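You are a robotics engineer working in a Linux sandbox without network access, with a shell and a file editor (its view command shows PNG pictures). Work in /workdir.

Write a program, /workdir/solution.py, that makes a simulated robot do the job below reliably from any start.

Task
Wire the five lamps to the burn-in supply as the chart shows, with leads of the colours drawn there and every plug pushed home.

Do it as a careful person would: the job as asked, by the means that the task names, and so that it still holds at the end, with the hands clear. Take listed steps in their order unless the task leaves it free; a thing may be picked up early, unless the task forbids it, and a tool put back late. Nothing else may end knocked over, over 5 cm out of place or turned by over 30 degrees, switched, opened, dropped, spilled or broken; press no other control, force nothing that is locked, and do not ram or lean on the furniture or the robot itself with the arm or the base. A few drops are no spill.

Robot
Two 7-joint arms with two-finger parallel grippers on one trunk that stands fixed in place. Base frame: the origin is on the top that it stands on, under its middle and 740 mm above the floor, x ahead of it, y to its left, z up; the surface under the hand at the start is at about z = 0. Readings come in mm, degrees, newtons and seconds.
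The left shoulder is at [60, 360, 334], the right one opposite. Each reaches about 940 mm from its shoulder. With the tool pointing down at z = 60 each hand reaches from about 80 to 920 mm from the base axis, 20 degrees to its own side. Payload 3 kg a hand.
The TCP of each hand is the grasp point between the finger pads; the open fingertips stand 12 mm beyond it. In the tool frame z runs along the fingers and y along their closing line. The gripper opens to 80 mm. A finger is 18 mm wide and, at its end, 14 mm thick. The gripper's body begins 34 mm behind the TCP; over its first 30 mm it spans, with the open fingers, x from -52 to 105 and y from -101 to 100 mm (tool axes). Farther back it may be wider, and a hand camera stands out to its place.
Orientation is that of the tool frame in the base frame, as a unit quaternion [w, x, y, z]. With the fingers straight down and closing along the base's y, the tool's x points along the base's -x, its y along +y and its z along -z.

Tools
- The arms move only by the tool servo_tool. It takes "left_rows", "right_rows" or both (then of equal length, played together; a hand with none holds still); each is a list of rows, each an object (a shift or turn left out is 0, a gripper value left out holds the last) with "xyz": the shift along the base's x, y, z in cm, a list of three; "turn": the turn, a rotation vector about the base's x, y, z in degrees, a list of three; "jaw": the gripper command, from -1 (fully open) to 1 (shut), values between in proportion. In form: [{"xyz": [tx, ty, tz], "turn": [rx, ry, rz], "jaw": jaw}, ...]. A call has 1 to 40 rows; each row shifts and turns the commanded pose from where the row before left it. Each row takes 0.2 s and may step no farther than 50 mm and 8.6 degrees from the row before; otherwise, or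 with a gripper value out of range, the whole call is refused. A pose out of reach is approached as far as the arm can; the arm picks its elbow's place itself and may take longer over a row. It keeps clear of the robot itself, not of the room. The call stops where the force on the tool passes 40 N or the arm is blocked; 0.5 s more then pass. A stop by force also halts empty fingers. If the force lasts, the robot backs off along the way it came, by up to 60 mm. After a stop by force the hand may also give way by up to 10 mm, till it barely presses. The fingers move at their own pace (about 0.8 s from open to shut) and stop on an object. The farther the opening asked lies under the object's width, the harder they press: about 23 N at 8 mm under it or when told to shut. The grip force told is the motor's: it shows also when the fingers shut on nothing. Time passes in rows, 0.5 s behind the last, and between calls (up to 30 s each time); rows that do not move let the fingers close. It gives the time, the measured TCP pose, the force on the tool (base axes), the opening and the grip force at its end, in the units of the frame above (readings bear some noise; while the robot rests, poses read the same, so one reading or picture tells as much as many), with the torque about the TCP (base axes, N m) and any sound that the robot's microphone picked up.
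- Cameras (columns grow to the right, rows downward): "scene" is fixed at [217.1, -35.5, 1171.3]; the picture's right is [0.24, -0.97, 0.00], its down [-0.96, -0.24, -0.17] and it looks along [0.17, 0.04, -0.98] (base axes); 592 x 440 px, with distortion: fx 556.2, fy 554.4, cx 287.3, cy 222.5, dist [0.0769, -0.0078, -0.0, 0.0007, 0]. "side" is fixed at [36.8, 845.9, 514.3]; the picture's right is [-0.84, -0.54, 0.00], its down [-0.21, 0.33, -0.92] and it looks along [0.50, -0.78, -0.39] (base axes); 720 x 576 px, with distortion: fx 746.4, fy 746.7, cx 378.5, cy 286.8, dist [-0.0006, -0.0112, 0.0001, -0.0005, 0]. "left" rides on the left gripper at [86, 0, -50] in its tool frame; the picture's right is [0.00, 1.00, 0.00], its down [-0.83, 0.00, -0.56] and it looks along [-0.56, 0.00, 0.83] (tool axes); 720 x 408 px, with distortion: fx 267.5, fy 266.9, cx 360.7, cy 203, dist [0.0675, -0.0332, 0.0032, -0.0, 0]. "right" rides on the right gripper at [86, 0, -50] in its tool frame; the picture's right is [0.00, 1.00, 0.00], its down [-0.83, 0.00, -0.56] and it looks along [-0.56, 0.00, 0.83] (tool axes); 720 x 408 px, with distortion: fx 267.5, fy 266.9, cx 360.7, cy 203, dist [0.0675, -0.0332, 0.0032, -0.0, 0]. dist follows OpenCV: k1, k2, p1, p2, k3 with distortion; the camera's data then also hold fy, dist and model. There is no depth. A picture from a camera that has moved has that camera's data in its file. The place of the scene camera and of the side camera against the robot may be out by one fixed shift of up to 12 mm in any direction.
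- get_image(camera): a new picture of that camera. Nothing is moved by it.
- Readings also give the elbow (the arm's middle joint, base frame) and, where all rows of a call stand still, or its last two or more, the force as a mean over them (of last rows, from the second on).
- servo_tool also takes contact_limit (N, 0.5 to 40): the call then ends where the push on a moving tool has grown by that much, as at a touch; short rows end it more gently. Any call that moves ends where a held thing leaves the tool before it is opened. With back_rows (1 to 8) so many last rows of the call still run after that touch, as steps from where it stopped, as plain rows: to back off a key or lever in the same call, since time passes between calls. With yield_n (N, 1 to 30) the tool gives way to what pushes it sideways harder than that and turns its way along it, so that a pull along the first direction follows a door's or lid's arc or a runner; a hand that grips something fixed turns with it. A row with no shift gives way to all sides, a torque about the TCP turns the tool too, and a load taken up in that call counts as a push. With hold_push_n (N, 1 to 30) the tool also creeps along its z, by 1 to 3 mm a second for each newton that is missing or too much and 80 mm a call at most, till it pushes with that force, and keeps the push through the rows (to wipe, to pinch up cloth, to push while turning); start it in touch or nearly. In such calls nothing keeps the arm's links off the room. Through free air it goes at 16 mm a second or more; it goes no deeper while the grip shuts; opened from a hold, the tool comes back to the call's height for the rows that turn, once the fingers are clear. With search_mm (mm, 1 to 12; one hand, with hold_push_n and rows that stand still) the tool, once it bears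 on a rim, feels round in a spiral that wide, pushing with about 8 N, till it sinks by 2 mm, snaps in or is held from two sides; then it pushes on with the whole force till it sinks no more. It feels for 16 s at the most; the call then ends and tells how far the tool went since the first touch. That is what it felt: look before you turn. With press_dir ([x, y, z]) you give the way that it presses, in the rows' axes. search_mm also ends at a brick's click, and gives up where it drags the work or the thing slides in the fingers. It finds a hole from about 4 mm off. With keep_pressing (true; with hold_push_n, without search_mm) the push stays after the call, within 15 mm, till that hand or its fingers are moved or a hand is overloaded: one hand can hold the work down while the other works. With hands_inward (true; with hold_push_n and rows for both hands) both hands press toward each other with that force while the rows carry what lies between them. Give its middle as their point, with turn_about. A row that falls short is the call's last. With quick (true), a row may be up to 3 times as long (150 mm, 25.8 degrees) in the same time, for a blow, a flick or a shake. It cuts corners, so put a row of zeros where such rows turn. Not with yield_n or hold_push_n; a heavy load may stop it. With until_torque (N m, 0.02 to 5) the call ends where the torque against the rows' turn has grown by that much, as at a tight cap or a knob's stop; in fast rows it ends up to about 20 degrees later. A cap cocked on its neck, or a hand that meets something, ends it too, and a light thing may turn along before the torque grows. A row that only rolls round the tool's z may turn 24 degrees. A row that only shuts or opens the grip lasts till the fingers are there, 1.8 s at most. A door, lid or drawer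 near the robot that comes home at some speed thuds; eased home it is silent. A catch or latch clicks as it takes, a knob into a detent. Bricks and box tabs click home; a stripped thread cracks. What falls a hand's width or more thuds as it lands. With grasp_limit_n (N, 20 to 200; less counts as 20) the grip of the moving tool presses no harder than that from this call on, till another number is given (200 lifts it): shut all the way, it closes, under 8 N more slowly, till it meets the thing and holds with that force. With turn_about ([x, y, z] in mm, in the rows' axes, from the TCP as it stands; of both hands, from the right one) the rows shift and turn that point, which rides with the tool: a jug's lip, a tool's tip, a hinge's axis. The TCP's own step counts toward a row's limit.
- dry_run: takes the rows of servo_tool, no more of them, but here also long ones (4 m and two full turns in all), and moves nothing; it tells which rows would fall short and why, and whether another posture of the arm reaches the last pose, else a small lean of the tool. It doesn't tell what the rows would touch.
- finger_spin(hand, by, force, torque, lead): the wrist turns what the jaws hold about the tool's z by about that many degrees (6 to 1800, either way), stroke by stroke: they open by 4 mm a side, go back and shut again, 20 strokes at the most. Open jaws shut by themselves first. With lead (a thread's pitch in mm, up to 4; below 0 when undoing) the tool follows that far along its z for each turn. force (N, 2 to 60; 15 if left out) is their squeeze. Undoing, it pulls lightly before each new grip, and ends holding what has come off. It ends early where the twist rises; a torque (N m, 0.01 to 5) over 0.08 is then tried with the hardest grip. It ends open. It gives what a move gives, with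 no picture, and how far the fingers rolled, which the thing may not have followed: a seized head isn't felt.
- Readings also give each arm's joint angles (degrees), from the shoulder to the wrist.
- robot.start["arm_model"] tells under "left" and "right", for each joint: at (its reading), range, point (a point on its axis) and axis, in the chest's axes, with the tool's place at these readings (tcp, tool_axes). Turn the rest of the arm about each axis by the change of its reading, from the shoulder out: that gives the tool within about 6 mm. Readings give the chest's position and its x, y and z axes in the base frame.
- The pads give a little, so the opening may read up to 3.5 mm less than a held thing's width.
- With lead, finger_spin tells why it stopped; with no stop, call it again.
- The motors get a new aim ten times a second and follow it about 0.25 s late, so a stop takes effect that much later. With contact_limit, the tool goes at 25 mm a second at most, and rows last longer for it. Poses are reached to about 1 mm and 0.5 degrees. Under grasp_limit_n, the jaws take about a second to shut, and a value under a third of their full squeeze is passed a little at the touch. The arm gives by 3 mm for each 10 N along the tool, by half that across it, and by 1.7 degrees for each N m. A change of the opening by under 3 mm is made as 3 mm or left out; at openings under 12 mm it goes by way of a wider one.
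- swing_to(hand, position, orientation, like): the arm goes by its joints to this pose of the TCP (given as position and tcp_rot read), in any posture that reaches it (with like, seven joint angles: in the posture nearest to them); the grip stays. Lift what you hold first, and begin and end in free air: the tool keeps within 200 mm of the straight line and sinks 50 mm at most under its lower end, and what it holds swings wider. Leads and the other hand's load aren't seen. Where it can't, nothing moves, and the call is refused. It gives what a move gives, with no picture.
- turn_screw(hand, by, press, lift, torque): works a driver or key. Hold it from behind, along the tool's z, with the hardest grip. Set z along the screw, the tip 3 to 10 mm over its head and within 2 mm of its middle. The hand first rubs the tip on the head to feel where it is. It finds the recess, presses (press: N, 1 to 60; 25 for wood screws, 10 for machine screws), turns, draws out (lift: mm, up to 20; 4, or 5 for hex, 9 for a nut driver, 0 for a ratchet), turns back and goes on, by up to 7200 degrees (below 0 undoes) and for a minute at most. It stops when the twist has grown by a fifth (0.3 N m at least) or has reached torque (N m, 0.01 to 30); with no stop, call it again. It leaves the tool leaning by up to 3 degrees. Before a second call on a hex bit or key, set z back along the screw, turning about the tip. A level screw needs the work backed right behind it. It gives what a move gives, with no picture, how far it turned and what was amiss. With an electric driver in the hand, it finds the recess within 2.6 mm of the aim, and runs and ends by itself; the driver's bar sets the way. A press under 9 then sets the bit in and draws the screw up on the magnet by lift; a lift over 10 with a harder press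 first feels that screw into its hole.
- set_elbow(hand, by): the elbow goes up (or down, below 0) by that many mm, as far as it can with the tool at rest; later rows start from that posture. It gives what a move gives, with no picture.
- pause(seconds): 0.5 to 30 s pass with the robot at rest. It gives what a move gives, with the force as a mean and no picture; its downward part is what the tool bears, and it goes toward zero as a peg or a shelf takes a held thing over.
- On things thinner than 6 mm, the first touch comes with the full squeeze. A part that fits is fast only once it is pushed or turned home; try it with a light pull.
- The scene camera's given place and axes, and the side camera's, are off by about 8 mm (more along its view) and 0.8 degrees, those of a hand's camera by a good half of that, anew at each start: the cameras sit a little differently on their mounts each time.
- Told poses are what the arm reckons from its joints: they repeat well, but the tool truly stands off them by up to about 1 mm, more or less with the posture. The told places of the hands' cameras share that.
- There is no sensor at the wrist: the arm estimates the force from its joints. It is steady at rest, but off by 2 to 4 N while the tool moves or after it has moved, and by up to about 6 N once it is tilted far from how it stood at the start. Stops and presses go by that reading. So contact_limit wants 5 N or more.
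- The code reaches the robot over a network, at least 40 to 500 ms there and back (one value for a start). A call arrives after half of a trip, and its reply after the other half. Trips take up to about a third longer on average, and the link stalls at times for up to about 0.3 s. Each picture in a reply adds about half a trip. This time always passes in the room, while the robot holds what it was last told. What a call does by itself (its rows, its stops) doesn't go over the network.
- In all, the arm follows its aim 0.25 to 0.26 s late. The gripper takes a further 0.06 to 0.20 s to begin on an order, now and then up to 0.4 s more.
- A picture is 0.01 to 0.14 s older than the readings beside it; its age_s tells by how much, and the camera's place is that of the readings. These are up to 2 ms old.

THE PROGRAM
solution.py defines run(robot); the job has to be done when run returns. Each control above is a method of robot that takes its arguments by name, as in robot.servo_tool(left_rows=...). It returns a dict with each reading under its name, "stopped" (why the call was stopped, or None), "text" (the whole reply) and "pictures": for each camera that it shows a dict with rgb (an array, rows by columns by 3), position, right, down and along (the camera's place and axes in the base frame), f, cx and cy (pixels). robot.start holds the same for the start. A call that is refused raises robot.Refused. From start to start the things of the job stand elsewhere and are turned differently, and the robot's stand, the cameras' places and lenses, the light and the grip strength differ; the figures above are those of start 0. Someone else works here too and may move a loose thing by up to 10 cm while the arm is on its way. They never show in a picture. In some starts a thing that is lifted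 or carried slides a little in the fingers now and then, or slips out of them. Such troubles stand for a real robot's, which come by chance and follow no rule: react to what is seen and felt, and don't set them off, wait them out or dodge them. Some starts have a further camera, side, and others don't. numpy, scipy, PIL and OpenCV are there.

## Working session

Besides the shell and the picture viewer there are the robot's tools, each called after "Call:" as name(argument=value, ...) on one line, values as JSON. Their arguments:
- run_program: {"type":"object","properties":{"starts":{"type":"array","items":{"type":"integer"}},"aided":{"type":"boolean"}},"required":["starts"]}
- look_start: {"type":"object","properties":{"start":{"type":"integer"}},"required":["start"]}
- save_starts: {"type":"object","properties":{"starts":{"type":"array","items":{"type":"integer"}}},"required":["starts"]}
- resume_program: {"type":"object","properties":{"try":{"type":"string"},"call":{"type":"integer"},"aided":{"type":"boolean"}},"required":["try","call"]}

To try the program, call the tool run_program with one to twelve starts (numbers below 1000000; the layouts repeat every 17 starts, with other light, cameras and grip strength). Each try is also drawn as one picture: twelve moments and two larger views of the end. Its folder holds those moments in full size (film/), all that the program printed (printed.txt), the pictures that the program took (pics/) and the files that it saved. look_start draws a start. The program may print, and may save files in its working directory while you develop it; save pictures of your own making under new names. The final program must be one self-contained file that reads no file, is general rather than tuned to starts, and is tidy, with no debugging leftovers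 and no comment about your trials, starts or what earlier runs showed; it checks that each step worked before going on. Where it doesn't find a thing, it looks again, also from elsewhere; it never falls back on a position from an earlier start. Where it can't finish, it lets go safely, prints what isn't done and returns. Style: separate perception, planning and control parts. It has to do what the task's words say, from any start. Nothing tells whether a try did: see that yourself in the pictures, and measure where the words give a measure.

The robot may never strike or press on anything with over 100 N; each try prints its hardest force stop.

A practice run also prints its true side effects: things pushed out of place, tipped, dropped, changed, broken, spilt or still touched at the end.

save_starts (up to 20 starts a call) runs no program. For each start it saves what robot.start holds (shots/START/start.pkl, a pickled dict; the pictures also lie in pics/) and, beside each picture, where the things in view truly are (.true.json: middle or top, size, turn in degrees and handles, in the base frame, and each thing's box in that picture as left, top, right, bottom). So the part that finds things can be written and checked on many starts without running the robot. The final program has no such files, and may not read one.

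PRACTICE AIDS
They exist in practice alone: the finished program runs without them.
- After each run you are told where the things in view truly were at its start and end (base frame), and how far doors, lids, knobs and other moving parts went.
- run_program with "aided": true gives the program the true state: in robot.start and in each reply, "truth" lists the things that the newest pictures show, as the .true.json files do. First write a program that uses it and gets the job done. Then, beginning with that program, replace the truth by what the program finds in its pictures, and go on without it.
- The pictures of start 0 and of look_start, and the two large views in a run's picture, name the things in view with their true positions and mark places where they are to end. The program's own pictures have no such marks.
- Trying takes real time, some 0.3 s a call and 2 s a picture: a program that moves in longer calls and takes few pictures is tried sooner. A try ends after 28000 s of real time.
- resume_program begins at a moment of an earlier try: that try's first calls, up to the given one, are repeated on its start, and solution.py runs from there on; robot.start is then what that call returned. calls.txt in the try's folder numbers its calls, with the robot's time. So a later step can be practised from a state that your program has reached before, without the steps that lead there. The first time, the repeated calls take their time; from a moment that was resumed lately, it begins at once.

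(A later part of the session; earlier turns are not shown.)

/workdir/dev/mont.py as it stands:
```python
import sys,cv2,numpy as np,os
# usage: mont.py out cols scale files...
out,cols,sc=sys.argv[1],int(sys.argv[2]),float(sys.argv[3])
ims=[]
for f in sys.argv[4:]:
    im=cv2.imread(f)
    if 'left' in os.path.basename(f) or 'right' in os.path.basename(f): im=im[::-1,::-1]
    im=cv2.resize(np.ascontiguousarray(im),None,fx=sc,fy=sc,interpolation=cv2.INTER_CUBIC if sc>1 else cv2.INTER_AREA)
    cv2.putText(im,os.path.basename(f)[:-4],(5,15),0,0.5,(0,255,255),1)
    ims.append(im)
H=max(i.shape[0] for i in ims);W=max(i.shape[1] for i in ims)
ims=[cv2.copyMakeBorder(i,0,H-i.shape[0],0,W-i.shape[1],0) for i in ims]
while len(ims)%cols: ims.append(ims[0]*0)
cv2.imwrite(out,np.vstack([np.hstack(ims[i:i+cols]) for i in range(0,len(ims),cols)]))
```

View /workdir/v/a.png

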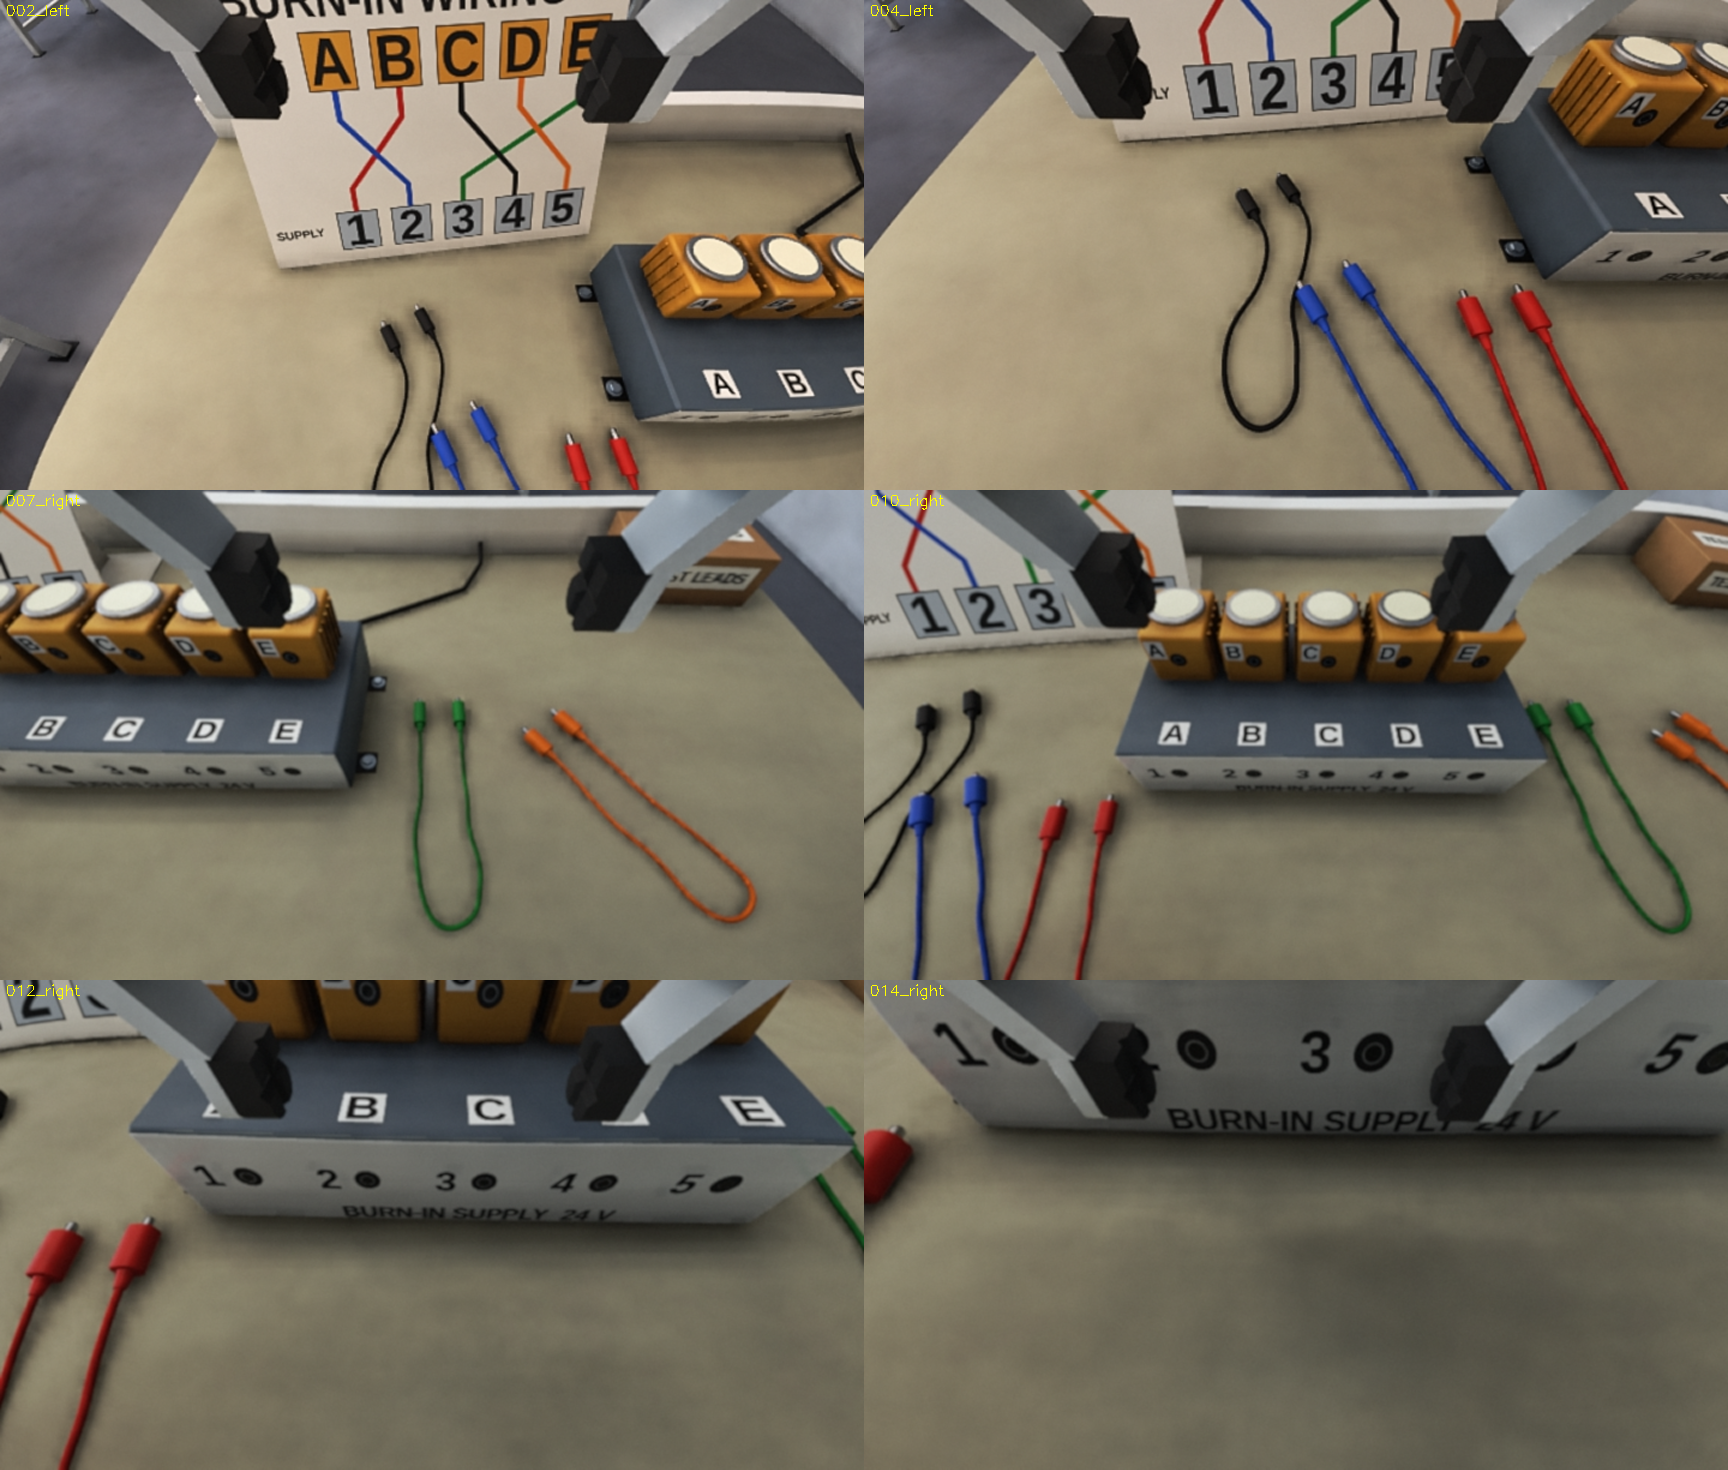

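View /workdir/v/b.png

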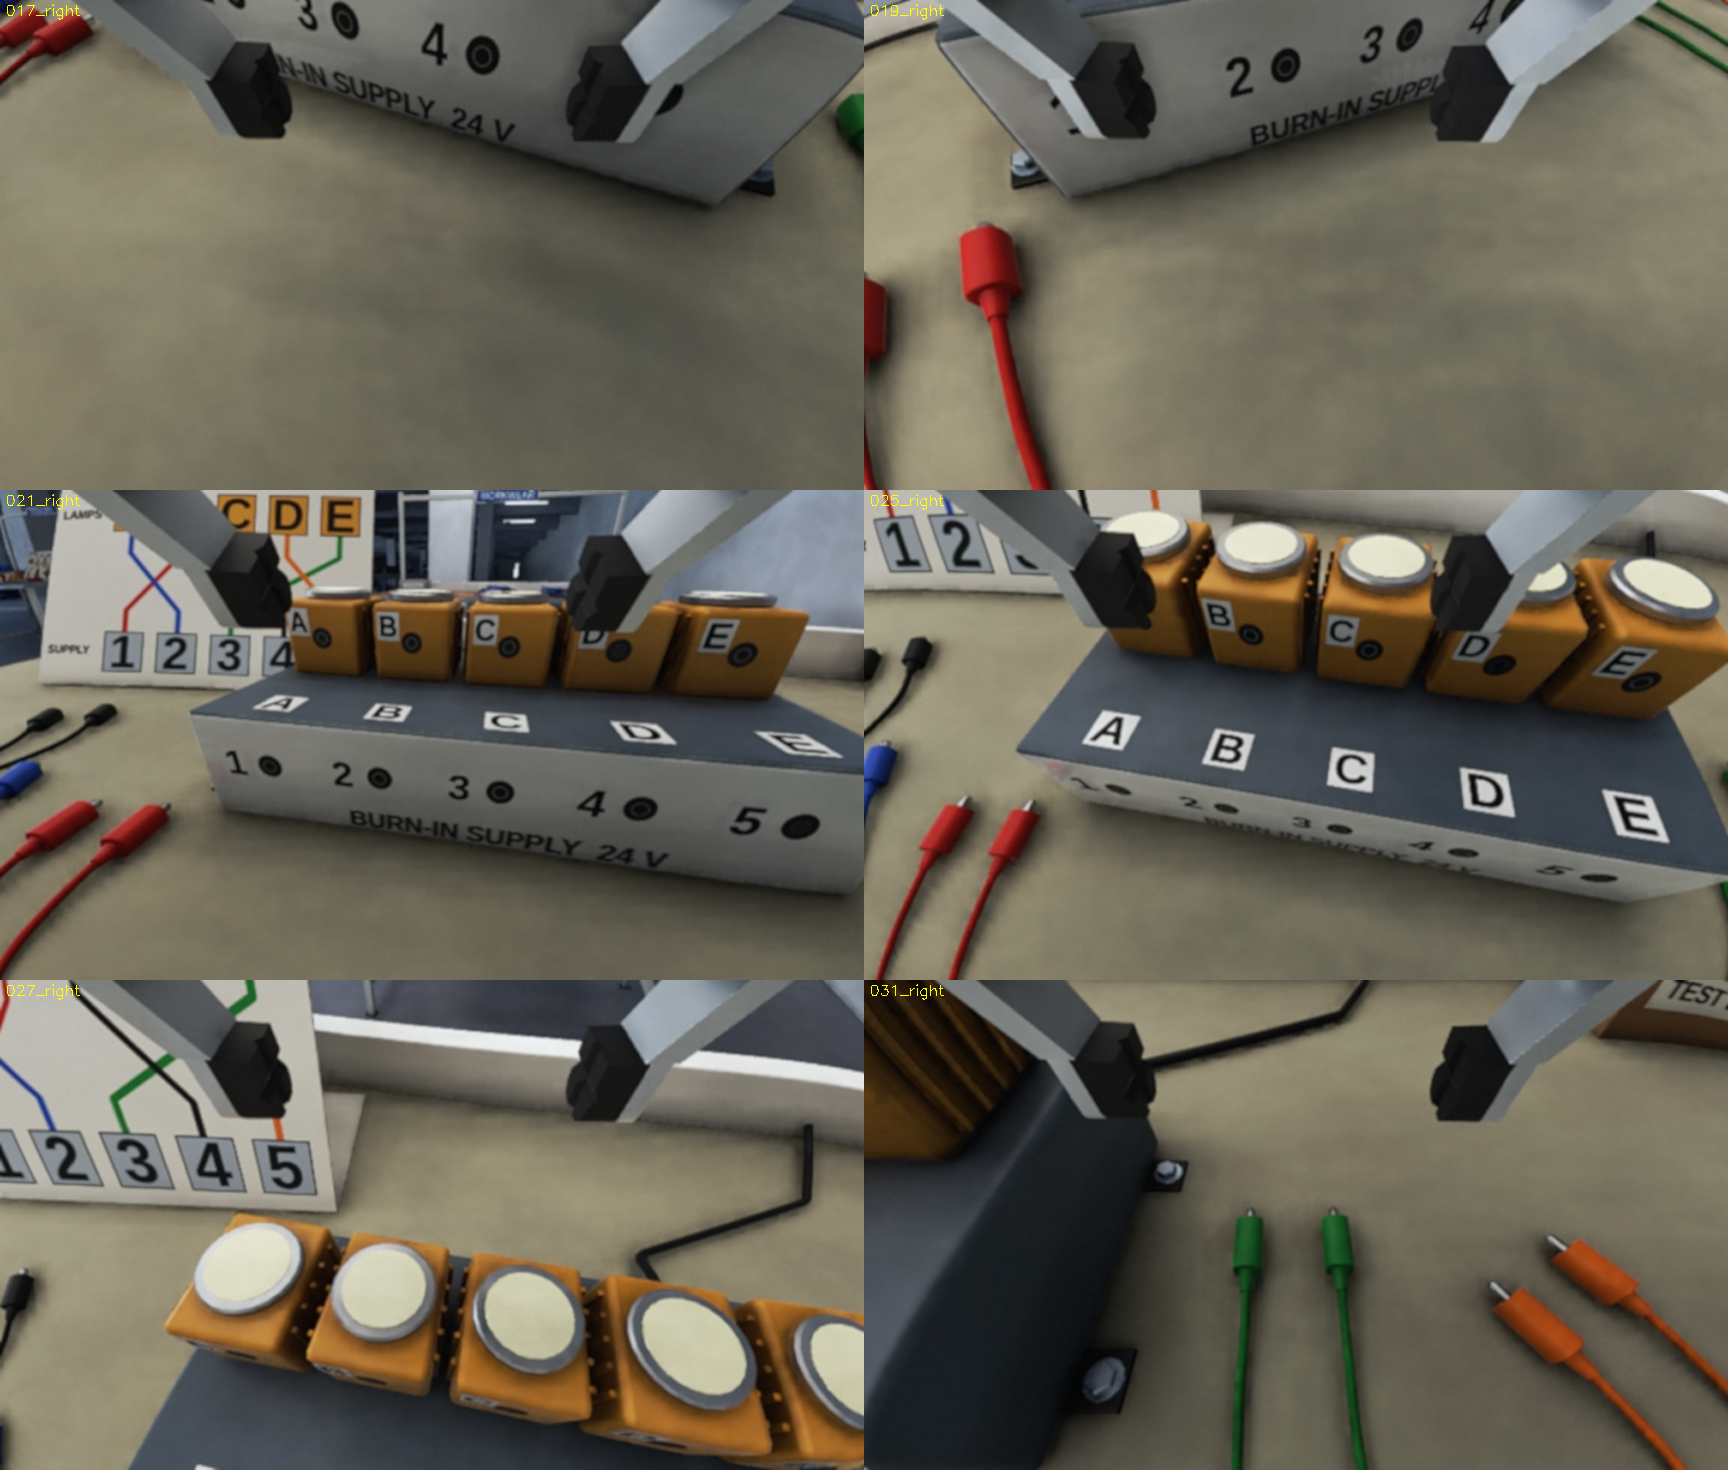

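```bash
cd /workdir; cat > dev/cam.py <<'EOF'
import numpy as np, cv2, pickle, json
from scipy.spatial.transform import Rotation as Rot
class Cam:
    def __init__(s,d):
        s.p=np.array(d['position'],float); s.R=np.array([d['right'],d['down'],d['along']],float).T
        s.K=np.array([[d['f'],0,d['cx']],[0,d.get('fy',d['f']),d['cy']],[0,0,1.]]); s.D=np.array(d.get('dist',[0]*5),float); s.rgb=d.get('rgb')
    def proj(s,P):
        c=(np.asarray(P,float)-s.p)@s.R
        x=c[...,0]/c[...,2]; y=c[...,1]/c[...,2]; r=x*x+y*y; k1,k2,p1,p2,k3=s.D
        g=1+k1*r+k2*r*r+k3*r**3
        return np.stack([s.K[0,0]*(x*g+2*p1*x*y+p2*(r+2*x*x))+s.K[0,2], s.K[1,1]*(y*g+p1*(r+2*y*y)+2*p2*x*y)+s.K[1,2]],-1)
    def ray(s,uv):
        uv=np.asarray(uv,float).reshape(-1,1,2)
        n=cv2.undistortPointsIter(uv,s.K,s.D,None,None,(3,50,1e-9)).reshape(-1,2)
        d=np.c_[n,np.ones(len(n))]@s.R.T
        return d/np.linalg.norm(d,axis=1,keepdims=True)
    def hit(s,uv,z):
        d=s.ray(uv); return s.p+d*((z-s.p[2])/d[:,2:3])
def tri(obs):
    A=np.zeros((3,3));b=np.zeros(3)
    for c,uv in obs:
        d=c.ray(uv)[0];M=np.eye(3)-np.outer(d,d);A+=M;b+=M@c.p
    P=np.linalg.solve(A,b)
    return P,[np.round(np.linalg.norm(c.proj(P)-uv),1) for c,uv in obs]
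def load(f):
    d=json.load(open(f+'.json')); d['rgb']=cv2.imread(f+'.png')[...,::-1].copy(); return Cam(d)
EOF
cat > dev/t1.py <<'EOF'
from cam import *
P='../runs/002_start0/pics/'
C={n:load(P+f'{n:03d}_right') for n in (7,10,12,14,17,19,21,25,27,31)}
org={7:(0,490),10:(864,490),12:(0,980),14:(864,980),17:(0,0),19:(864,0),21:(0,490),25:(864,490),27:(0,980),31:(864,980)}
def px(n,x,y): return C[n],np.array([719-((x-org[n][0]+.5)/1.2-.5),407-((y-org[n][1]+.5)/1.2-.5)])
pts={
's1':[(10,1179,773),(12,247,1177),(21,270,765),(25,1118,790)],
's2':[(10,1253,773),(12,367,1180),(14,1196,1050),(19,1285,65),(21,380,778),(25,1226,808)],
's3':[(10,1326,774),(12,484,1181),(14,1373,1053),(17,345,20),(19,1409,35),(21,500,792),(25,1340,829)],
's4':[(10,1400,775),(12,602,1183),(17,482,55),(21,640,808),(25,1463,852),(7,217,771)],
's5':[(10,1476,776),(12,725,1184),(21,799,826),(25,1598,878),(7,292,771)],
'lA':[(10,1178,660),(21,322,637)],
'lB':[(10,1253,661),(21,411,642),(25,1251,634),(12,368,991),(7,57,652)],
'lC':[(10,1328,662),(21,508,646),(25,1369,650),(12,490,991),(7,134,654)],
'lD':[(10,1403,661),(21,618,650),(25,1500,664),(7,212,656)],
'lE':[(10,1481,661),(21,741,654),(25,1641,681),(7,290,657)],
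'topFL':[(10,1115,756),(12,130,1131),(21,190,714),(25,1017,750)],
'topFR':[(10,1546,760),(12,856,1143),(7,338,757)],
'botFL':[(10,1152,793),(12,213,1216),(21,226,809),(19,1071,196)],
'botFR':[(10,1503,797),(12,750,1222),(17,712,206),(25,1625,902)],
'topBL':[(27,228,1235),(25,1105,632)],
'lensB':[(10,1253,604),(25,1261,544),(27,385,1290)],
'lensC':[(10,1330,606),(25,1386,558),(27,527,1315)],
'labC':[(10,1328,735),(12,490,1109),(21,506,722),(25,1351,769)],
'labE':[(10,1487,736),(12,753,1110),(21,797,744),(25,1636,816)],
'lampE_botFR':[(21,776,698),(25,1655,717),(10,1505,682)],
'lampE_topFR':[(21,808,611),(7,327,640)],
'boltR1':[(7,368,761),(31,1103,1378)],'boltR2':[(7,378,683),(31,1167,1170)],
}
R={k:tri([px(*o) for o in v]) for k,v in pts.items()}
o=R['s3'][0]; ey=R['s1'][0]-R['s5'][0]; ey[2]=0; ey/=np.linalg.norm(ey); ex=np.array([ey[1],-ey[0],0]); print(o,np.degrees(np.arctan2(ex[1],ex[0])))
for k,(p,e) in R.items(): print(k,np.round([(p-o)@ex,(p-o)@ey,p[2]],1),[float(x) for x in e])
EOF
cd dev; python3 t1.py
```

```text
[376.09863986 -49.73236081  42.93237104] -0.7637412485871744
s1 [1.000e-01 1.334e+02 4.100e+01] [0.7, 2.1, 1.5, 1.5]
s2 [-0.3 66.2 42.8] [0.9, 0.3, 3.3, 3.1, 4.7, 1.0]
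s3 [ 0.   0.  42.9] [1.3, 0.5, 1.8, 5.5, 1.8, 5.8, 1.5]
s4 [  0.6 -65.2  42.4] [0.8, 0.6, 6.2, 6.3, 1.7, 3.3]
s5 [ 1.000e-01 -1.294e+02  4.230e+01] [0.6, 2.1, 6.8, 1.6, 4.0]
lA [ 82.4 133.5 100.2] [0.0, 0.0]
lB [ 81.5  66.7 102.2] [0.7, 3.3, 2.0, 1.3, 5.2]
lC [ 80.7   0.6 102.1] [0.6, 3.9, 2.1, 2.5, 4.2]
lD [ 80.7 -64.8 101.6] [0.7, 4.9, 2.1, 4.3]
lE [  80.9 -130.1  101.2] [0.8, 5.5, 1.9, 4.5]
topFL [  1.9 177.3  69.3] [0.4, 3.3, 2.0, 1.0]
topFR [   2.1 -174.2   70.4] [2.4, 3.4, 1.1]
botFL [ -1.7 171.7   5.4] [2.1, 0.7, 2.4, 8.1]
botFR [  -0.7 -172.4    5.5] [2.0, 1.7, 4.9, 3.3]
topBL [203.1 286.  -28.5] [0.8, 0.8]
lensB [110.2  65.2 135.8] [1.4, 2.4, 1.0]
lensC [111.7   1.3 133.5] [1.4, 2.3, 4.0]
labC [23.6 -0.1 70.3] [0.9, 3.6, 2.4, 1.5]
labE [  23.9 -134.    69.5] [0.7, 4.8, 3.5, 1.8]
lampE_botFR [  87.9 -167.    69.7] [3.5, 2.1, 2.9]
lampE_topFR [  88.7 -162.3  120. ] [1.9, 1.4]
boltR1 [  32.3 -186.4   11.8] [0.3, 0.9]
boltR2 [ 141.  -185.4   12.4] [0.2, 0.5]
```

```bash
cd /workdir/dev; cat > t2.py <<'EOF'
from cam import *
P='../runs/002_start0/pics/'
C={n:load(P+f'{n:03d}_right') for n in (7,10,12,14,17,19,21,25,27,31)}
def rect(c,o,eu,ev,hw,hh,s=6):
    u,v=np.meshgrid(np.arange(-hw*s,hw*s+1)/s,np.arange(-hh*s,hh*s+1)/s)
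    m=c.proj(o+u[...,None]*eu+v[...,None]*ev).astype(np.float32)
    return cv2.remap(c.rgb,m[...,0],m[...,1],cv2.INTER_CUBIC)
ey=np.array([0.0133,1,0]);ex=np.array([1,-0.0133,0]);ez=np.array([0,0,1.]);o=np.array([376.1,-49.7,42.5])
a=[rect(C[n],o+ey*y+ex*x+ez*z,-ey,-ez,20,20,7) for n,x,y,z in [(14,0,0,0),(14,0,66,0),(17,0,-66,0),(19,0,66,0),(21,0,-66,0),(21,0,-132,0),(21,81,0,59),(21,81,-132,59),(25,81,0,59),(25,81,-132,59),(12,81,0,59),(10,81,0,59)]]
im=np.vstack([np.hstack(a[:6]),np.hstack(a[6:])])
im=np.clip(255*(im/255.)**0.7*1.2,0,255).astype(np.uint8)
cv2.imwrite('../v/a.png',im[...,::-1])
EOF
python3 t2.py
```

```text
(no output)
```

View /workdir/v/a.png

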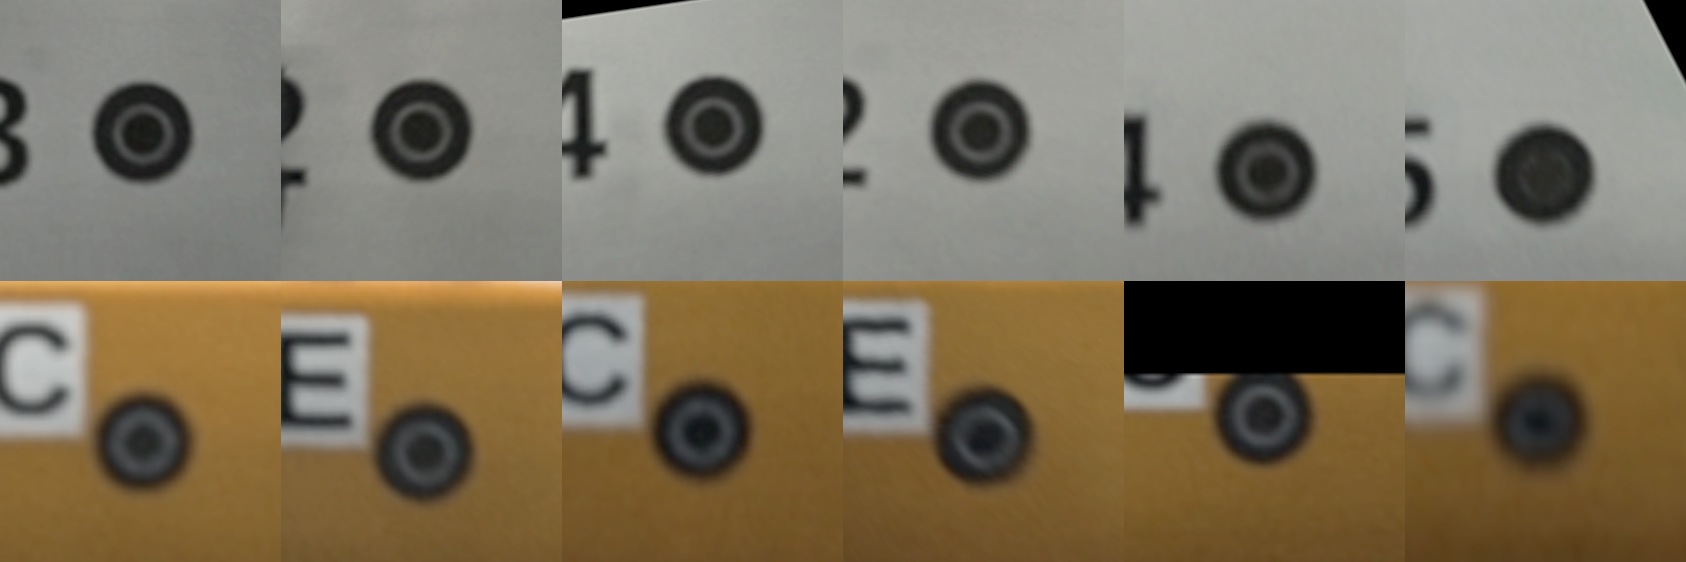

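```bash
cd /workdir/dev; cat > t3.py <<'EOF'
from cam import *
from scipy.optimize import least_squares
import sys
S=pickle.load(open('../runs/002_start0/shots.pkl','rb'))
S=[s for s in S if s['cam']=='right']
for s in S[:4]:
    c=Cam(s); print(np.round(s['R'].T@(c.p-s['tcp']),2), np.round(s['R'].T@c.R,4)[:,2],np.round(s['R'].T@c.R,4)[:,0], s['age_s'])
def rect(c,o,eu,ev,hw,hh,s=6):
    u,v=np.meshgrid(np.arange(-hw*s,hw*s+1)/s,np.arange(-hh*s,hh*s+1)/s)
    m=c.proj(o+u[...,None]*eu+v[...,None]*ev).astype(np.float32)
    return cv2.remap(c.rgb.astype(np.float32),m[...,0],m[...,1],cv2.INTER_CUBIC,borderValue=(0,0,0))
def find(c,o,ey,rng=6):
    ez=np.array([0,0,1.]);s=4
    uv=c.proj(o)
    if not(10<uv[0]<710 and 10<uv[1]<398): return
    g=rect(c,o,ey,ez,11+rng,11+rng,s)[...,0]
    u,v=np.meshgrid(*[np.arange(-10*s,10*s+1)/s]*2); r=np.hypot(u,v)
    T=np.clip((r-7)/1.2+.5,0,1).astype(np.float32); M=((r<9.5)&(r>4.8)).astype(np.float32)
    sc=cv2.matchTemplate(g,T,cv2.TM_CCOEFF_NORMED,mask=M); sc=np.nan_to_num(sc,posinf=0,neginf=0)
    i,j=np.unravel_index(sc.argmax(),sc.shape)
    if sc[i,j]<0.8 or min(i,j)==0 or max(i,j)==sc.shape[0]-1: return
    f=lambda a,b,c:(a-c)/(2*(a-2*b+c))
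    di=f(*sc[i-1:i+2,j]);dj=f(*sc[i,j-1:j+2]);h=(sc.shape[0]-1)/2
    return c.proj(o+ey*(j+dj-h)/s+ez*(i+di-h)/s),sc[i,j]
def cam_of(s,x):
    c=Cam(s); c.p=c.p+c.R@x[:3]; c.R=c.R@Rot.from_rotvec(x[3:6],degrees=True).as_matrix(); return c
ey=np.array([0.0133,1,0]);ex=np.array([1,-0.0133,0]);o=np.array([376.1,-49.7,0])
P=np.array([o+ex*x+ey*(2-i)*66+[0,0,z] for x,z in((0,42.5),(81,101.5)) for i in range(5)])
x=np.zeros(6)
for it in range(2):
    obs=[]
    for n,s in enumerate(S):
        c=cam_of(s,x)
        for k in range(10):
            d=P[k]-c.p
            if d@ex/np.linalg.norm(d)<0.5: continue
            r=find(c,P[k],ey)
            if r: obs.append((n,k,r[0],r[1]))
    def res(v):
        cs=[cam_of(s,v[:6]) for s in S];Q=v[6:].reshape(10,3)
        return np.r_[np.concatenate([cs[n].proj(Q[k])-uv for n,k,uv,_ in obs]),v[:3]/20,v[3:6]/2]
    r=least_squares(res,np.r_[x,P.ravel()],loss='soft_l1',f_scale=.5); x=r.x[:6];P=r.x[6:].reshape(10,3)
print(np.round(x,2)); e=res(r.x)[:-6].reshape(-1,2)
for n in range(len(S)): print(n,[(o[1],np.round(ee,1).tolist()) for o,ee in zip(obs,e) if o[0]==n])
o=P[:5].mean(0); ey=P[0]-P[4]; ey[2]=0; ey/=np.linalg.norm(ey); ex=np.array([ey[1],-ey[0],0]); print(o,np.degrees(np.arctan2(ex[1],ex[0])))
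print(np.round(np.c_[(P-o)@ex,(P-o)@ey,P[:,2]],2))
EOF
python3 t3.py
```

```text
[ 86.1    0.13 -50.27] [-5.600e-01  2.000e-04  8.284e-01] [-0.e+00  1.e+00 -1.e-04] 0.033
[ 86.2   -0.17 -50.2 ] [-5.607e-01  4.000e-04  8.280e-01] [6.e-04 1.e+00 0.e+00] 0.043
[ 8.640e+01  2.000e-02 -5.015e+01] [-5.615e-01  8.000e-04  8.275e-01] [ 5.e-04  1.e+00 -7.e-04] 0.033
[ 86.1    0.13 -50.33] [-5.609e-01  3.000e-04  8.280e-01] [-6.e-04  1.e+00 -8.e-04] 0.024
[-0.91  3.37  7.23  0.53  0.07 -0.72]
0 [(7, [-0.1, -0.1]), (8, [-0.0, -0.0]), (9, [0.1, -0.1])]
1 [(5, [-0.1, 0.0]), (6, [-0.0, 0.0]), (7, [0.0, 0.0]), (8, [0.1, -0.0]), (9, [0.1, -0.0])]
2 [(0, [-0.3, 0.2]), (1, [-0.2, 0.1]), (2, [-0.3, 0.2]), (3, [-0.1, 0.3]), (4, [-0.0, -0.0])]
3 [(1, [0.0, -0.1]), (2, [-0.1, -0.4])]
4 [(2, [0.2, 0.6]), (3, [0.1, -0.1])]
5 [(1, [-0.0, 0.0]), (2, [0.3, -0.2])]
6 [(0, [0.3, -0.1]), (1, [0.2, 0.1]), (2, [-0.2, -0.0]), (3, [-0.0, -0.1]), (4, [0.0, -0.0]), (5, [0.1, -0.0]), (6, [0.1, 0.0]), (7, [0.1, 0.2]), (8, [0.2, -0.0]), (9, [0.3, -0.3])]
7 [(6, [-0.1, -0.0]), (7, [-0.0, -0.0]), (8, [-0.2, 0.0]), (9, [-0.4, 0.1])]
8 []
9 []
10 []
[380.39719086 -49.23701674  39.55367413] -0.16103461639219982
[[-0.0000e+00  1.3041e+02  3.9090e+01]
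 [-5.2000e-01  6.4720e+01  3.9840e+01]
 [ 9.0000e-02 -3.2000e-01  3.9520e+01]
 [ 4.4000e-01 -6.5270e+01  3.9410e+01]
 [-0.0000e+00 -1.2955e+02  3.9910e+01]
 [ 7.9300e+01  1.3005e+02  9.7550e+01]
 [ 7.9620e+01  6.5050e+01  9.7500e+01]
 [ 7.9410e+01  1.1000e-01  9.7760e+01]
 [ 7.9820e+01 -6.4810e+01  9.7610e+01]
 [ 8.0210e+01 -1.2976e+02  9.7450e+01]]
```

```bash
cd /workdir && cat > dev/base.py <<'EOF'
import numpy as np, pickle, time
from scipy.spatial.transform import Rotation as Rot
DOWN = np.array([[-1.,0,0],[0,1,0],[0,0,-1]])
def rz(a): return Rot.from_euler('z',a,degrees=True).as_matrix()
def ry(a): return Rot.from_euler('y',a,degrees=True).as_matrix()
def rx(a): return Rot.from_euler('x',a,degrees=True).as_matrix()
class Rig:
    def __init__(s,robot):
        s.r=robot; s.last=robot.start; s.log=[]
        s.cmd={h:s.pose(h) for h in('left','right')}
    def pose(s,h):
        q=s.last[h+'_tcp_rot']
        return np.array(s.last[h+'_position']), Rot.from_quat([q[1],q[2],q[3],q[0]]).as_matrix()
    def move(s,h,p=None,R=None,w=None,step=40,still=1,**kw):
        p0,R0=s.cmd[h]
        if R is None: R=R0
        if p is None: p=p0
        d=np.array(p)-p0; rv=Rot.from_matrix(R@R0.T).as_rotvec(degrees=True)
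        n=int(max(1,np.ceil(np.linalg.norm(d)/step),np.ceil(np.linalg.norm(rv)/8)))
        rows=[{'xyz':(d/n/10).tolist(),'turn':(rv/n).tolist()} for _ in range(n)]+[{} for _ in range(still)]
        for r in rows:
            r.setdefault('xyz',[0,0,0])
            if w is not None: r['jaw']=1-w/40
        s.last=s.r.servo_tool(**{h+'_rows':rows},**kw)
        L=s.last
        s.cmd[h]=s.pose(h) if L['stopped'] else (np.array(p,float),R)
        print(h[0],np.round(p,1),'err',np.round(s.pose(h)[0]-p,1),np.round(Rot.from_matrix(s.pose(h)[1]@R.T).as_rotvec(degrees=True),1),'F',L[h+'_contact_force'],'T',L[h+'_torque'],'w',L[h+'_gripper_width'],L[h+'_grip_force'],L['stopped'],'clk',L['clock'],s.extra())
        return s.last
    def extra(s):
        return [l for l in s.last['text'].split('\n') if not l.startswith(('left','right','chest','clock','truth'))]
    def truth(s,col,r=None):
        print('   truth',[(t['centre'],t['yaw']+90,t['tilt'],t['foot_top_z']) for t in (r or s.last)['truth'] if t['name']==col+' plug'])
    def shot(s,cam,tag=''):
        r=s.r.get_image(camera=cam)
        d=dict(r['pictures'][cam]); d['cam']=cam; d['tag']=tag
        if cam in('left','right'): d['tcp'],d['R']=s.pose(cam); d['w']=s.last[cam+'_gripper_width']
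        d['truth']=r.get('truth')
        s.log.append(d); s.img=r
        return d
    def save(s):
        pickle.dump(s.log,open('shots.pkl','wb'))
EOF
cat dev/base.py > solution.py; cat >> solution.py <<'EOF'
def run(robot):
    g=Rig(robot); h='right'
    g.move('left',[350,420,330],DOWN)
    R=rz(2)@DOWN
    g.move(h,[469,-333,150],R,w=34)
    g.move(h,[469,-333,40],R); g.shot(h)
    g.move(h,[469,-333,14],R,step=10); g.shot(h)
    g.move(h,w=0,still=5); g.shot(h); g.truth('green',g.img)
    g.move(h,[469,-333,60],R,step=20); g.shot(h); g.truth('green',g.img)
    g.move(h,[320,-333,80],R,step=30)
    R=rz(-0.16)@DOWN
    g.move(h,[320,-49.2,80],R,step=30)
    g.move(h,[320,-49.2,47],R,step=20); g.shot(h); g.truth('green',g.img)
    g.move(h,[345,-49.2,47],R,step=10); g.shot(h); g.shot('side'); g.truth('green',g.img)
    for x in (350,352,354,356,358,360,362,364,366,368,370):
        r=g.move(h,[x,-49.2,47],R,step=2,still=2)
        if r['right_contact_force'][0]<-25 or r['stopped']: break
    g.shot(h); g.truth('green',g.img); g.shot('side')
    g.move(h,w=34,still=4); g.shot(h); g.truth('green',g.img)
    g.move(h,[350,-49.2,120]); g.shot(h); g.shot('scene'); g.truth('green',g.img)
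    g.save()
EOF
```

```text
(no output)
```

Call:
run_program(starts=[0], aided=true)

```text
start 0: the program ran to its end; ended at 41 s after 35 calls; force stops 0; side effects: none; picture: runs/003_start0/film.png
truly, at the start (base frame, mm): red lead middle [230.0, 157.0, 3.0]; red plug middle [345.0, 193.0, 7.0], turned -83.0 degrees; red plug middle [350.0, 149.0, 7.0], turned -83.0 degrees; blue lead middle [259.0, 241.0, 3.0]; blue plug middle [354.0, 315.0, 7.0], turned -62.0 degrees; blue plug middle [374.0, 276.0, 7.0], turned -62.0 degrees; green lead middle [352.0, -315.0, 3.0]; green plug middle [469.0, -289.0, 7.0], turned -88.0 degrees; green plug middle [471.0, -333.0, 7.0], turned -88.0 degrees; black lead middle [357.0, 345.0, 3.0]; black plug middle [458.0, 375.0, 7.0], turned -61.0 degrees; black plug middle [479.0, 336.0, 7.0], turned -61.0 degrees; orange lead middle [349.0, -501.0, 3.0]; orange plug middle [433.0, -415.0, 7.0], turned -55.0 degrees; orange plug middle [458.0, -451.0, 7.0], turned -55.0 degrees; wiring chart middle [676.0, 331.0, 133.0], turned -82.0 degrees
truly, at the end (base frame, mm): red lead middle [230.0, 157.0, 3.0]; red plug middle [345.0, 193.0, 7.0], turned -83.0 degrees; red plug middle [350.0, 149.0, 7.0], turned -83.0 degrees; blue lead middle [259.0, 241.0, 3.0]; blue plug middle [354.0, 315.0, 7.0], turned -62.0 degrees; blue plug middle [374.0, 276.0, 7.0], turned -62.0 degrees; green lead middle [321.0, -179.0, 20.0]; green plug middle [460.0, -274.0, 8.0], turned 69.0 degrees; green plug middle [366.0, -50.0, 40.0], turned -90.0 degrees; black lead middle [357.0, 345.0, 3.0]; black plug middle [458.0, 375.0, 7.0], turned -61.0 degrees; black plug middle [479.0, 336.0, 7.0], turned -61.0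 degrees; orange lead middle [349.0, -501.0, 3.0]; orange plug middle [433.0, -415.0, 7.0], turned -55.0 degrees; orange plug middle [458.0, -451.0, 7.0], turned -55.0 degrees; wiring chart middle [676.0, 331.0, 133.0], turned -82.0 degrees
-0.08] w 13.2 23.0 None clk 19.6 []
r [320.  -49.2  47. ] err [ 0.5 -0.4 -0.7] [0.2 0.1 0. ] F [1.5, -0.9, -0.2] T [0.04, 0.21, 0.19] w 13.2 23.0 None clk 20.8 []
   truth [([461.0, -272.0, 7.0], 160.0, 90, [-1.0, 15.0]), ([322.0, -50.0, 40.0], 0.0, 90, [33.0, 48.0])]
r [345.  -49.2  47. ] err [ 0.3 -0.5 -1.2] [0.2 0.1 0. ] F [0.4, -0.5, 0.1] T [-0.11, 0.13, 0.19] w 13.2 23.1 None clk 22.5 []
   truth [([461.0, -272.0, 7.0], 159.0, 90, [-1.0, 16.0]), ([347.0, -50.0, 40.0], 0.0, 90, [33.0, 47.0])]
r [350.  -49.2  47. ] err [ 0.5  0.1 -0.6] [0.2 0.1 0. ] F [0.3, -0.3, -0.9] T [-0.22, 0.14, 0.2] w 13.2 23.1 None clk 24.5 []
r [352.  -49.2  47. ] err [ 0.7  0.5 -0.7] [0.2 0.1 0. ] F [0.5, 0.1, -0.7] T [-0.22, 0.08, 0.07] w 13.2 22.9 None clk 25.8 []
r [354.  -49.2  47. ] err [ 0.1  0.  -0.8] [ 0.2  0.2 -0.1] F [-0.9, -1.8, -0.9] T [-0.2, 0.13, 0.08] w 13.2 23.2 None clk 27.0 []
r [356.  -49.2  47. ] err [-0.9 -0.1 -0.9] [ 0.2  0.2 -0.1] F [-3.6, -2.2, 0.6] T [-0.2, 0.05, 0.11] w 13.2 23.0 None clk 28.2 []
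r [358.  -49.2  47. ] err [-1.1 -0.1 -0.8] [0.2 0.3 0. ] F [-6.5, -1.4, 1.5] T [-0.18, -0.01, 0.1] w 13.2 23.0 None clk 29.4 []
r [360.  -49.2  47. ] err [-2.2 -0.2 -0.8] [0.2 0.3 0.2] F [-7.4, -1.8, 1.6] T [-0.15, -0.02, 0.06] w 13.2 23.1 None clk 30.7 []
r [362.  -49.2  47. ] err [-3.2 -0.1 -0.7] [0.2 0.3 0.2] F [-12.0, -2.5, 1.9] T [-0.24, 0.0, 0.06] w 13.2 23.3 None clk 31.9 []
r [364.  -49.2  47. ] err [-1.8 -0.1 -0.8] [0.2 0.3 0. ] F [-8.5, -2.5, 0.6] T [-0.23, 0.1, -0.01] w 13.2 22.9 None clk 33.1 ['heard: snap']
r [366.  -49.2  47. ] err [-2.3 -0.3 -1. ] [0.2 0.3 0.2] F [-9.2, -1.7, 0.7] T [-0.3, 0.07, 0.06] w 13.2 23.1 None clk 34.4 []
r [368.  -49.2  47. ] err [-4.3 -0.3 -0.9] [0.1 0.3 0.2] F [-17.4, -3.7, 3.3] T [-0.3, 0.01, 0.03] w 13.2 23.4 None clk 35.6 []
r [370.  -49.2  47. ] err [-6.1 -0.3 -1.1] [0.1 0.7 0.2] F [-23.6, -3.4, 4.4] T [-0.23, 0.09, 0.05] w 13.2 22.9 None clk 36.8 []
   truth [([460.0, -274.0, 8.0], 159.0, 90, [-2.0, 17.0]), ([366.0, -50.0, 40.0], 0.0, 90, [33.0, 47.0])]
r [370.  -49.2  47. ] err [-6.2 -0.4 -1.1] [0.1 0.7 0.2] F [-0.3, 0.9, -0.9] T [-0.21, 0.04, 0.12] w 34.3 0.1 None clk 39.5 []
   truth [([460.0, -274.0, 8.0], 159.0, 90, [-2.0, 17.0]), ([366.0, -50.0, 40.0], 0.0, 90, [33.0, 47.0])]
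r [350.  -49.2 120. ] err [ 0.4 -0.3 -1. ] [-0.1  0.1 -0.2] F [0.5, -0.7, -2.3] T [0.01, 0.05, 0.1] w 34.3 0.1 None clk 40.9 []
   truth [([460.0, -274.0, 8.0], 159.0, 90, [-2.0, 17.0]), ([366.0, -50.0, 40.0], 0.0, 90, [33.0, 47.0])]
```

```bash
cd /workdir; head -14 runs/003_start0/printed.txt; P=runs/003_start0/pics; ls $P/*.png | tail -n +5 | xargs -n1 basename | tr '\n' ' '; python3 dev/mont.py v/a.png 3 0.85 $(ls $P/*.png | tail -n +5)
```

```text
l [350 420 330] err [ 0.3 -0.1 -0.6] [0. 0. 0.] F [-0.1, -1.4, -0.8] T [0.18, -0.04, -0.31] w 79.9 0.0 None clk 2.8 []
r [ 469 -333  150] err [ 0.1 -0.2 -0.5] [ 0.  -0.1  0.1] F [1.9, -1.2, -1.3] T [0.0, 0.29, 0.24] w 34.0 0.0 None clk 5.4 []
r [ 469 -333   40] err [ 0.2 -0.1 -0.6] [0.  0.  0.1] F [1.0, 0.3, 1.9] T [-0.08, 0.1, 0.2] w 34.0 0.0 None clk 6.8 []
r [ 469 -333   14] err [-0.1  0.  -0.4] [0.  0.  0.1] F [-0.2, 0.3, -1.0] T [-0.18, 0.03, 0.1] w 34.0 0.1 None clk 8.4 []
r [ 469. -333.   14.] err [-0.1  0.  -0.4] [0.  0.  0.1] F [-0.2, 0.4, -1.2] T [-0.2, 0.04, 0.1] w 13.2 23.1 None clk 10.8 []
   truth [([469.0, -289.0, 7.0], 2.0, 90, [0.0, 14.0]), ([471.0, -333.0, 7.0], 2.0, 90, [0.0, 15.0])]
r [ 469 -333   60] err [ 0.4 -0.1 -0.5] [0.  0.  0.1] F [2.7, -0.9, -2.4] T [-0.06, 0.35, 0.03] w 13.2 22.7 None clk 12.5 []
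   truth [([469.0, -289.0, 7.0], 2.0, 90, [0.0, 14.0]), ([471.0, -333.0, 53.0], 2.0, 90, [46.0, 61.0])]
r [ 320 -333   80] err [ 0.7 -0.3 -0.6] [0.  0.  0.1] F [2.4, -1.0, -2.3] T [0.14, 0.25, 0.24] w 13.2 22.3 None clk 16.8 []
r [320.  -49.2  80. ] err [-0.1  0.5 -0.7] [0.2 0.2 0. ] F [-0.2, 0.3, -1.1] T [-0.24, 0.0, -0.08] w 13.2 23.0 None clk 19.6 []
r [320.  -49.2  47. ] err [ 0.5 -0.4 -0.7] [0.2 0.1 0. ] F [1.5, -0.9, -0.2] T [0.04, 0.21, 0.19] w 13.2 23.0 None clk 20.8 []
   truth [([461.0, -272.0, 7.0], 160.0, 90, [-1.0, 15.0]), ([322.0, -50.0, 40.0], 0.0, 90, [33.0, 48.0])]
r [345.  -49.2  47. ] err [ 0.3 -0.5 -1.2] [0.2 0.1 0. ] F [0.4, -0.5, 0.1] T [-0.11, 0.13, 0.19] w 13.2 23.1 None clk 22.5 []
   truth [([461.0, -272.0, 7.0], 159.0, 90, [-1.0, 16.0]), ([347.0, -50.0, 40.0], 0.0, 90, [33.0, 47.0])]
005_right.png 007_right.png 010_right.png 012_right.png 017_right.png 020_right.png 021_side.png 035_right.png 036_side.png 039_right.png 041_right.png 042_scene.png 
```

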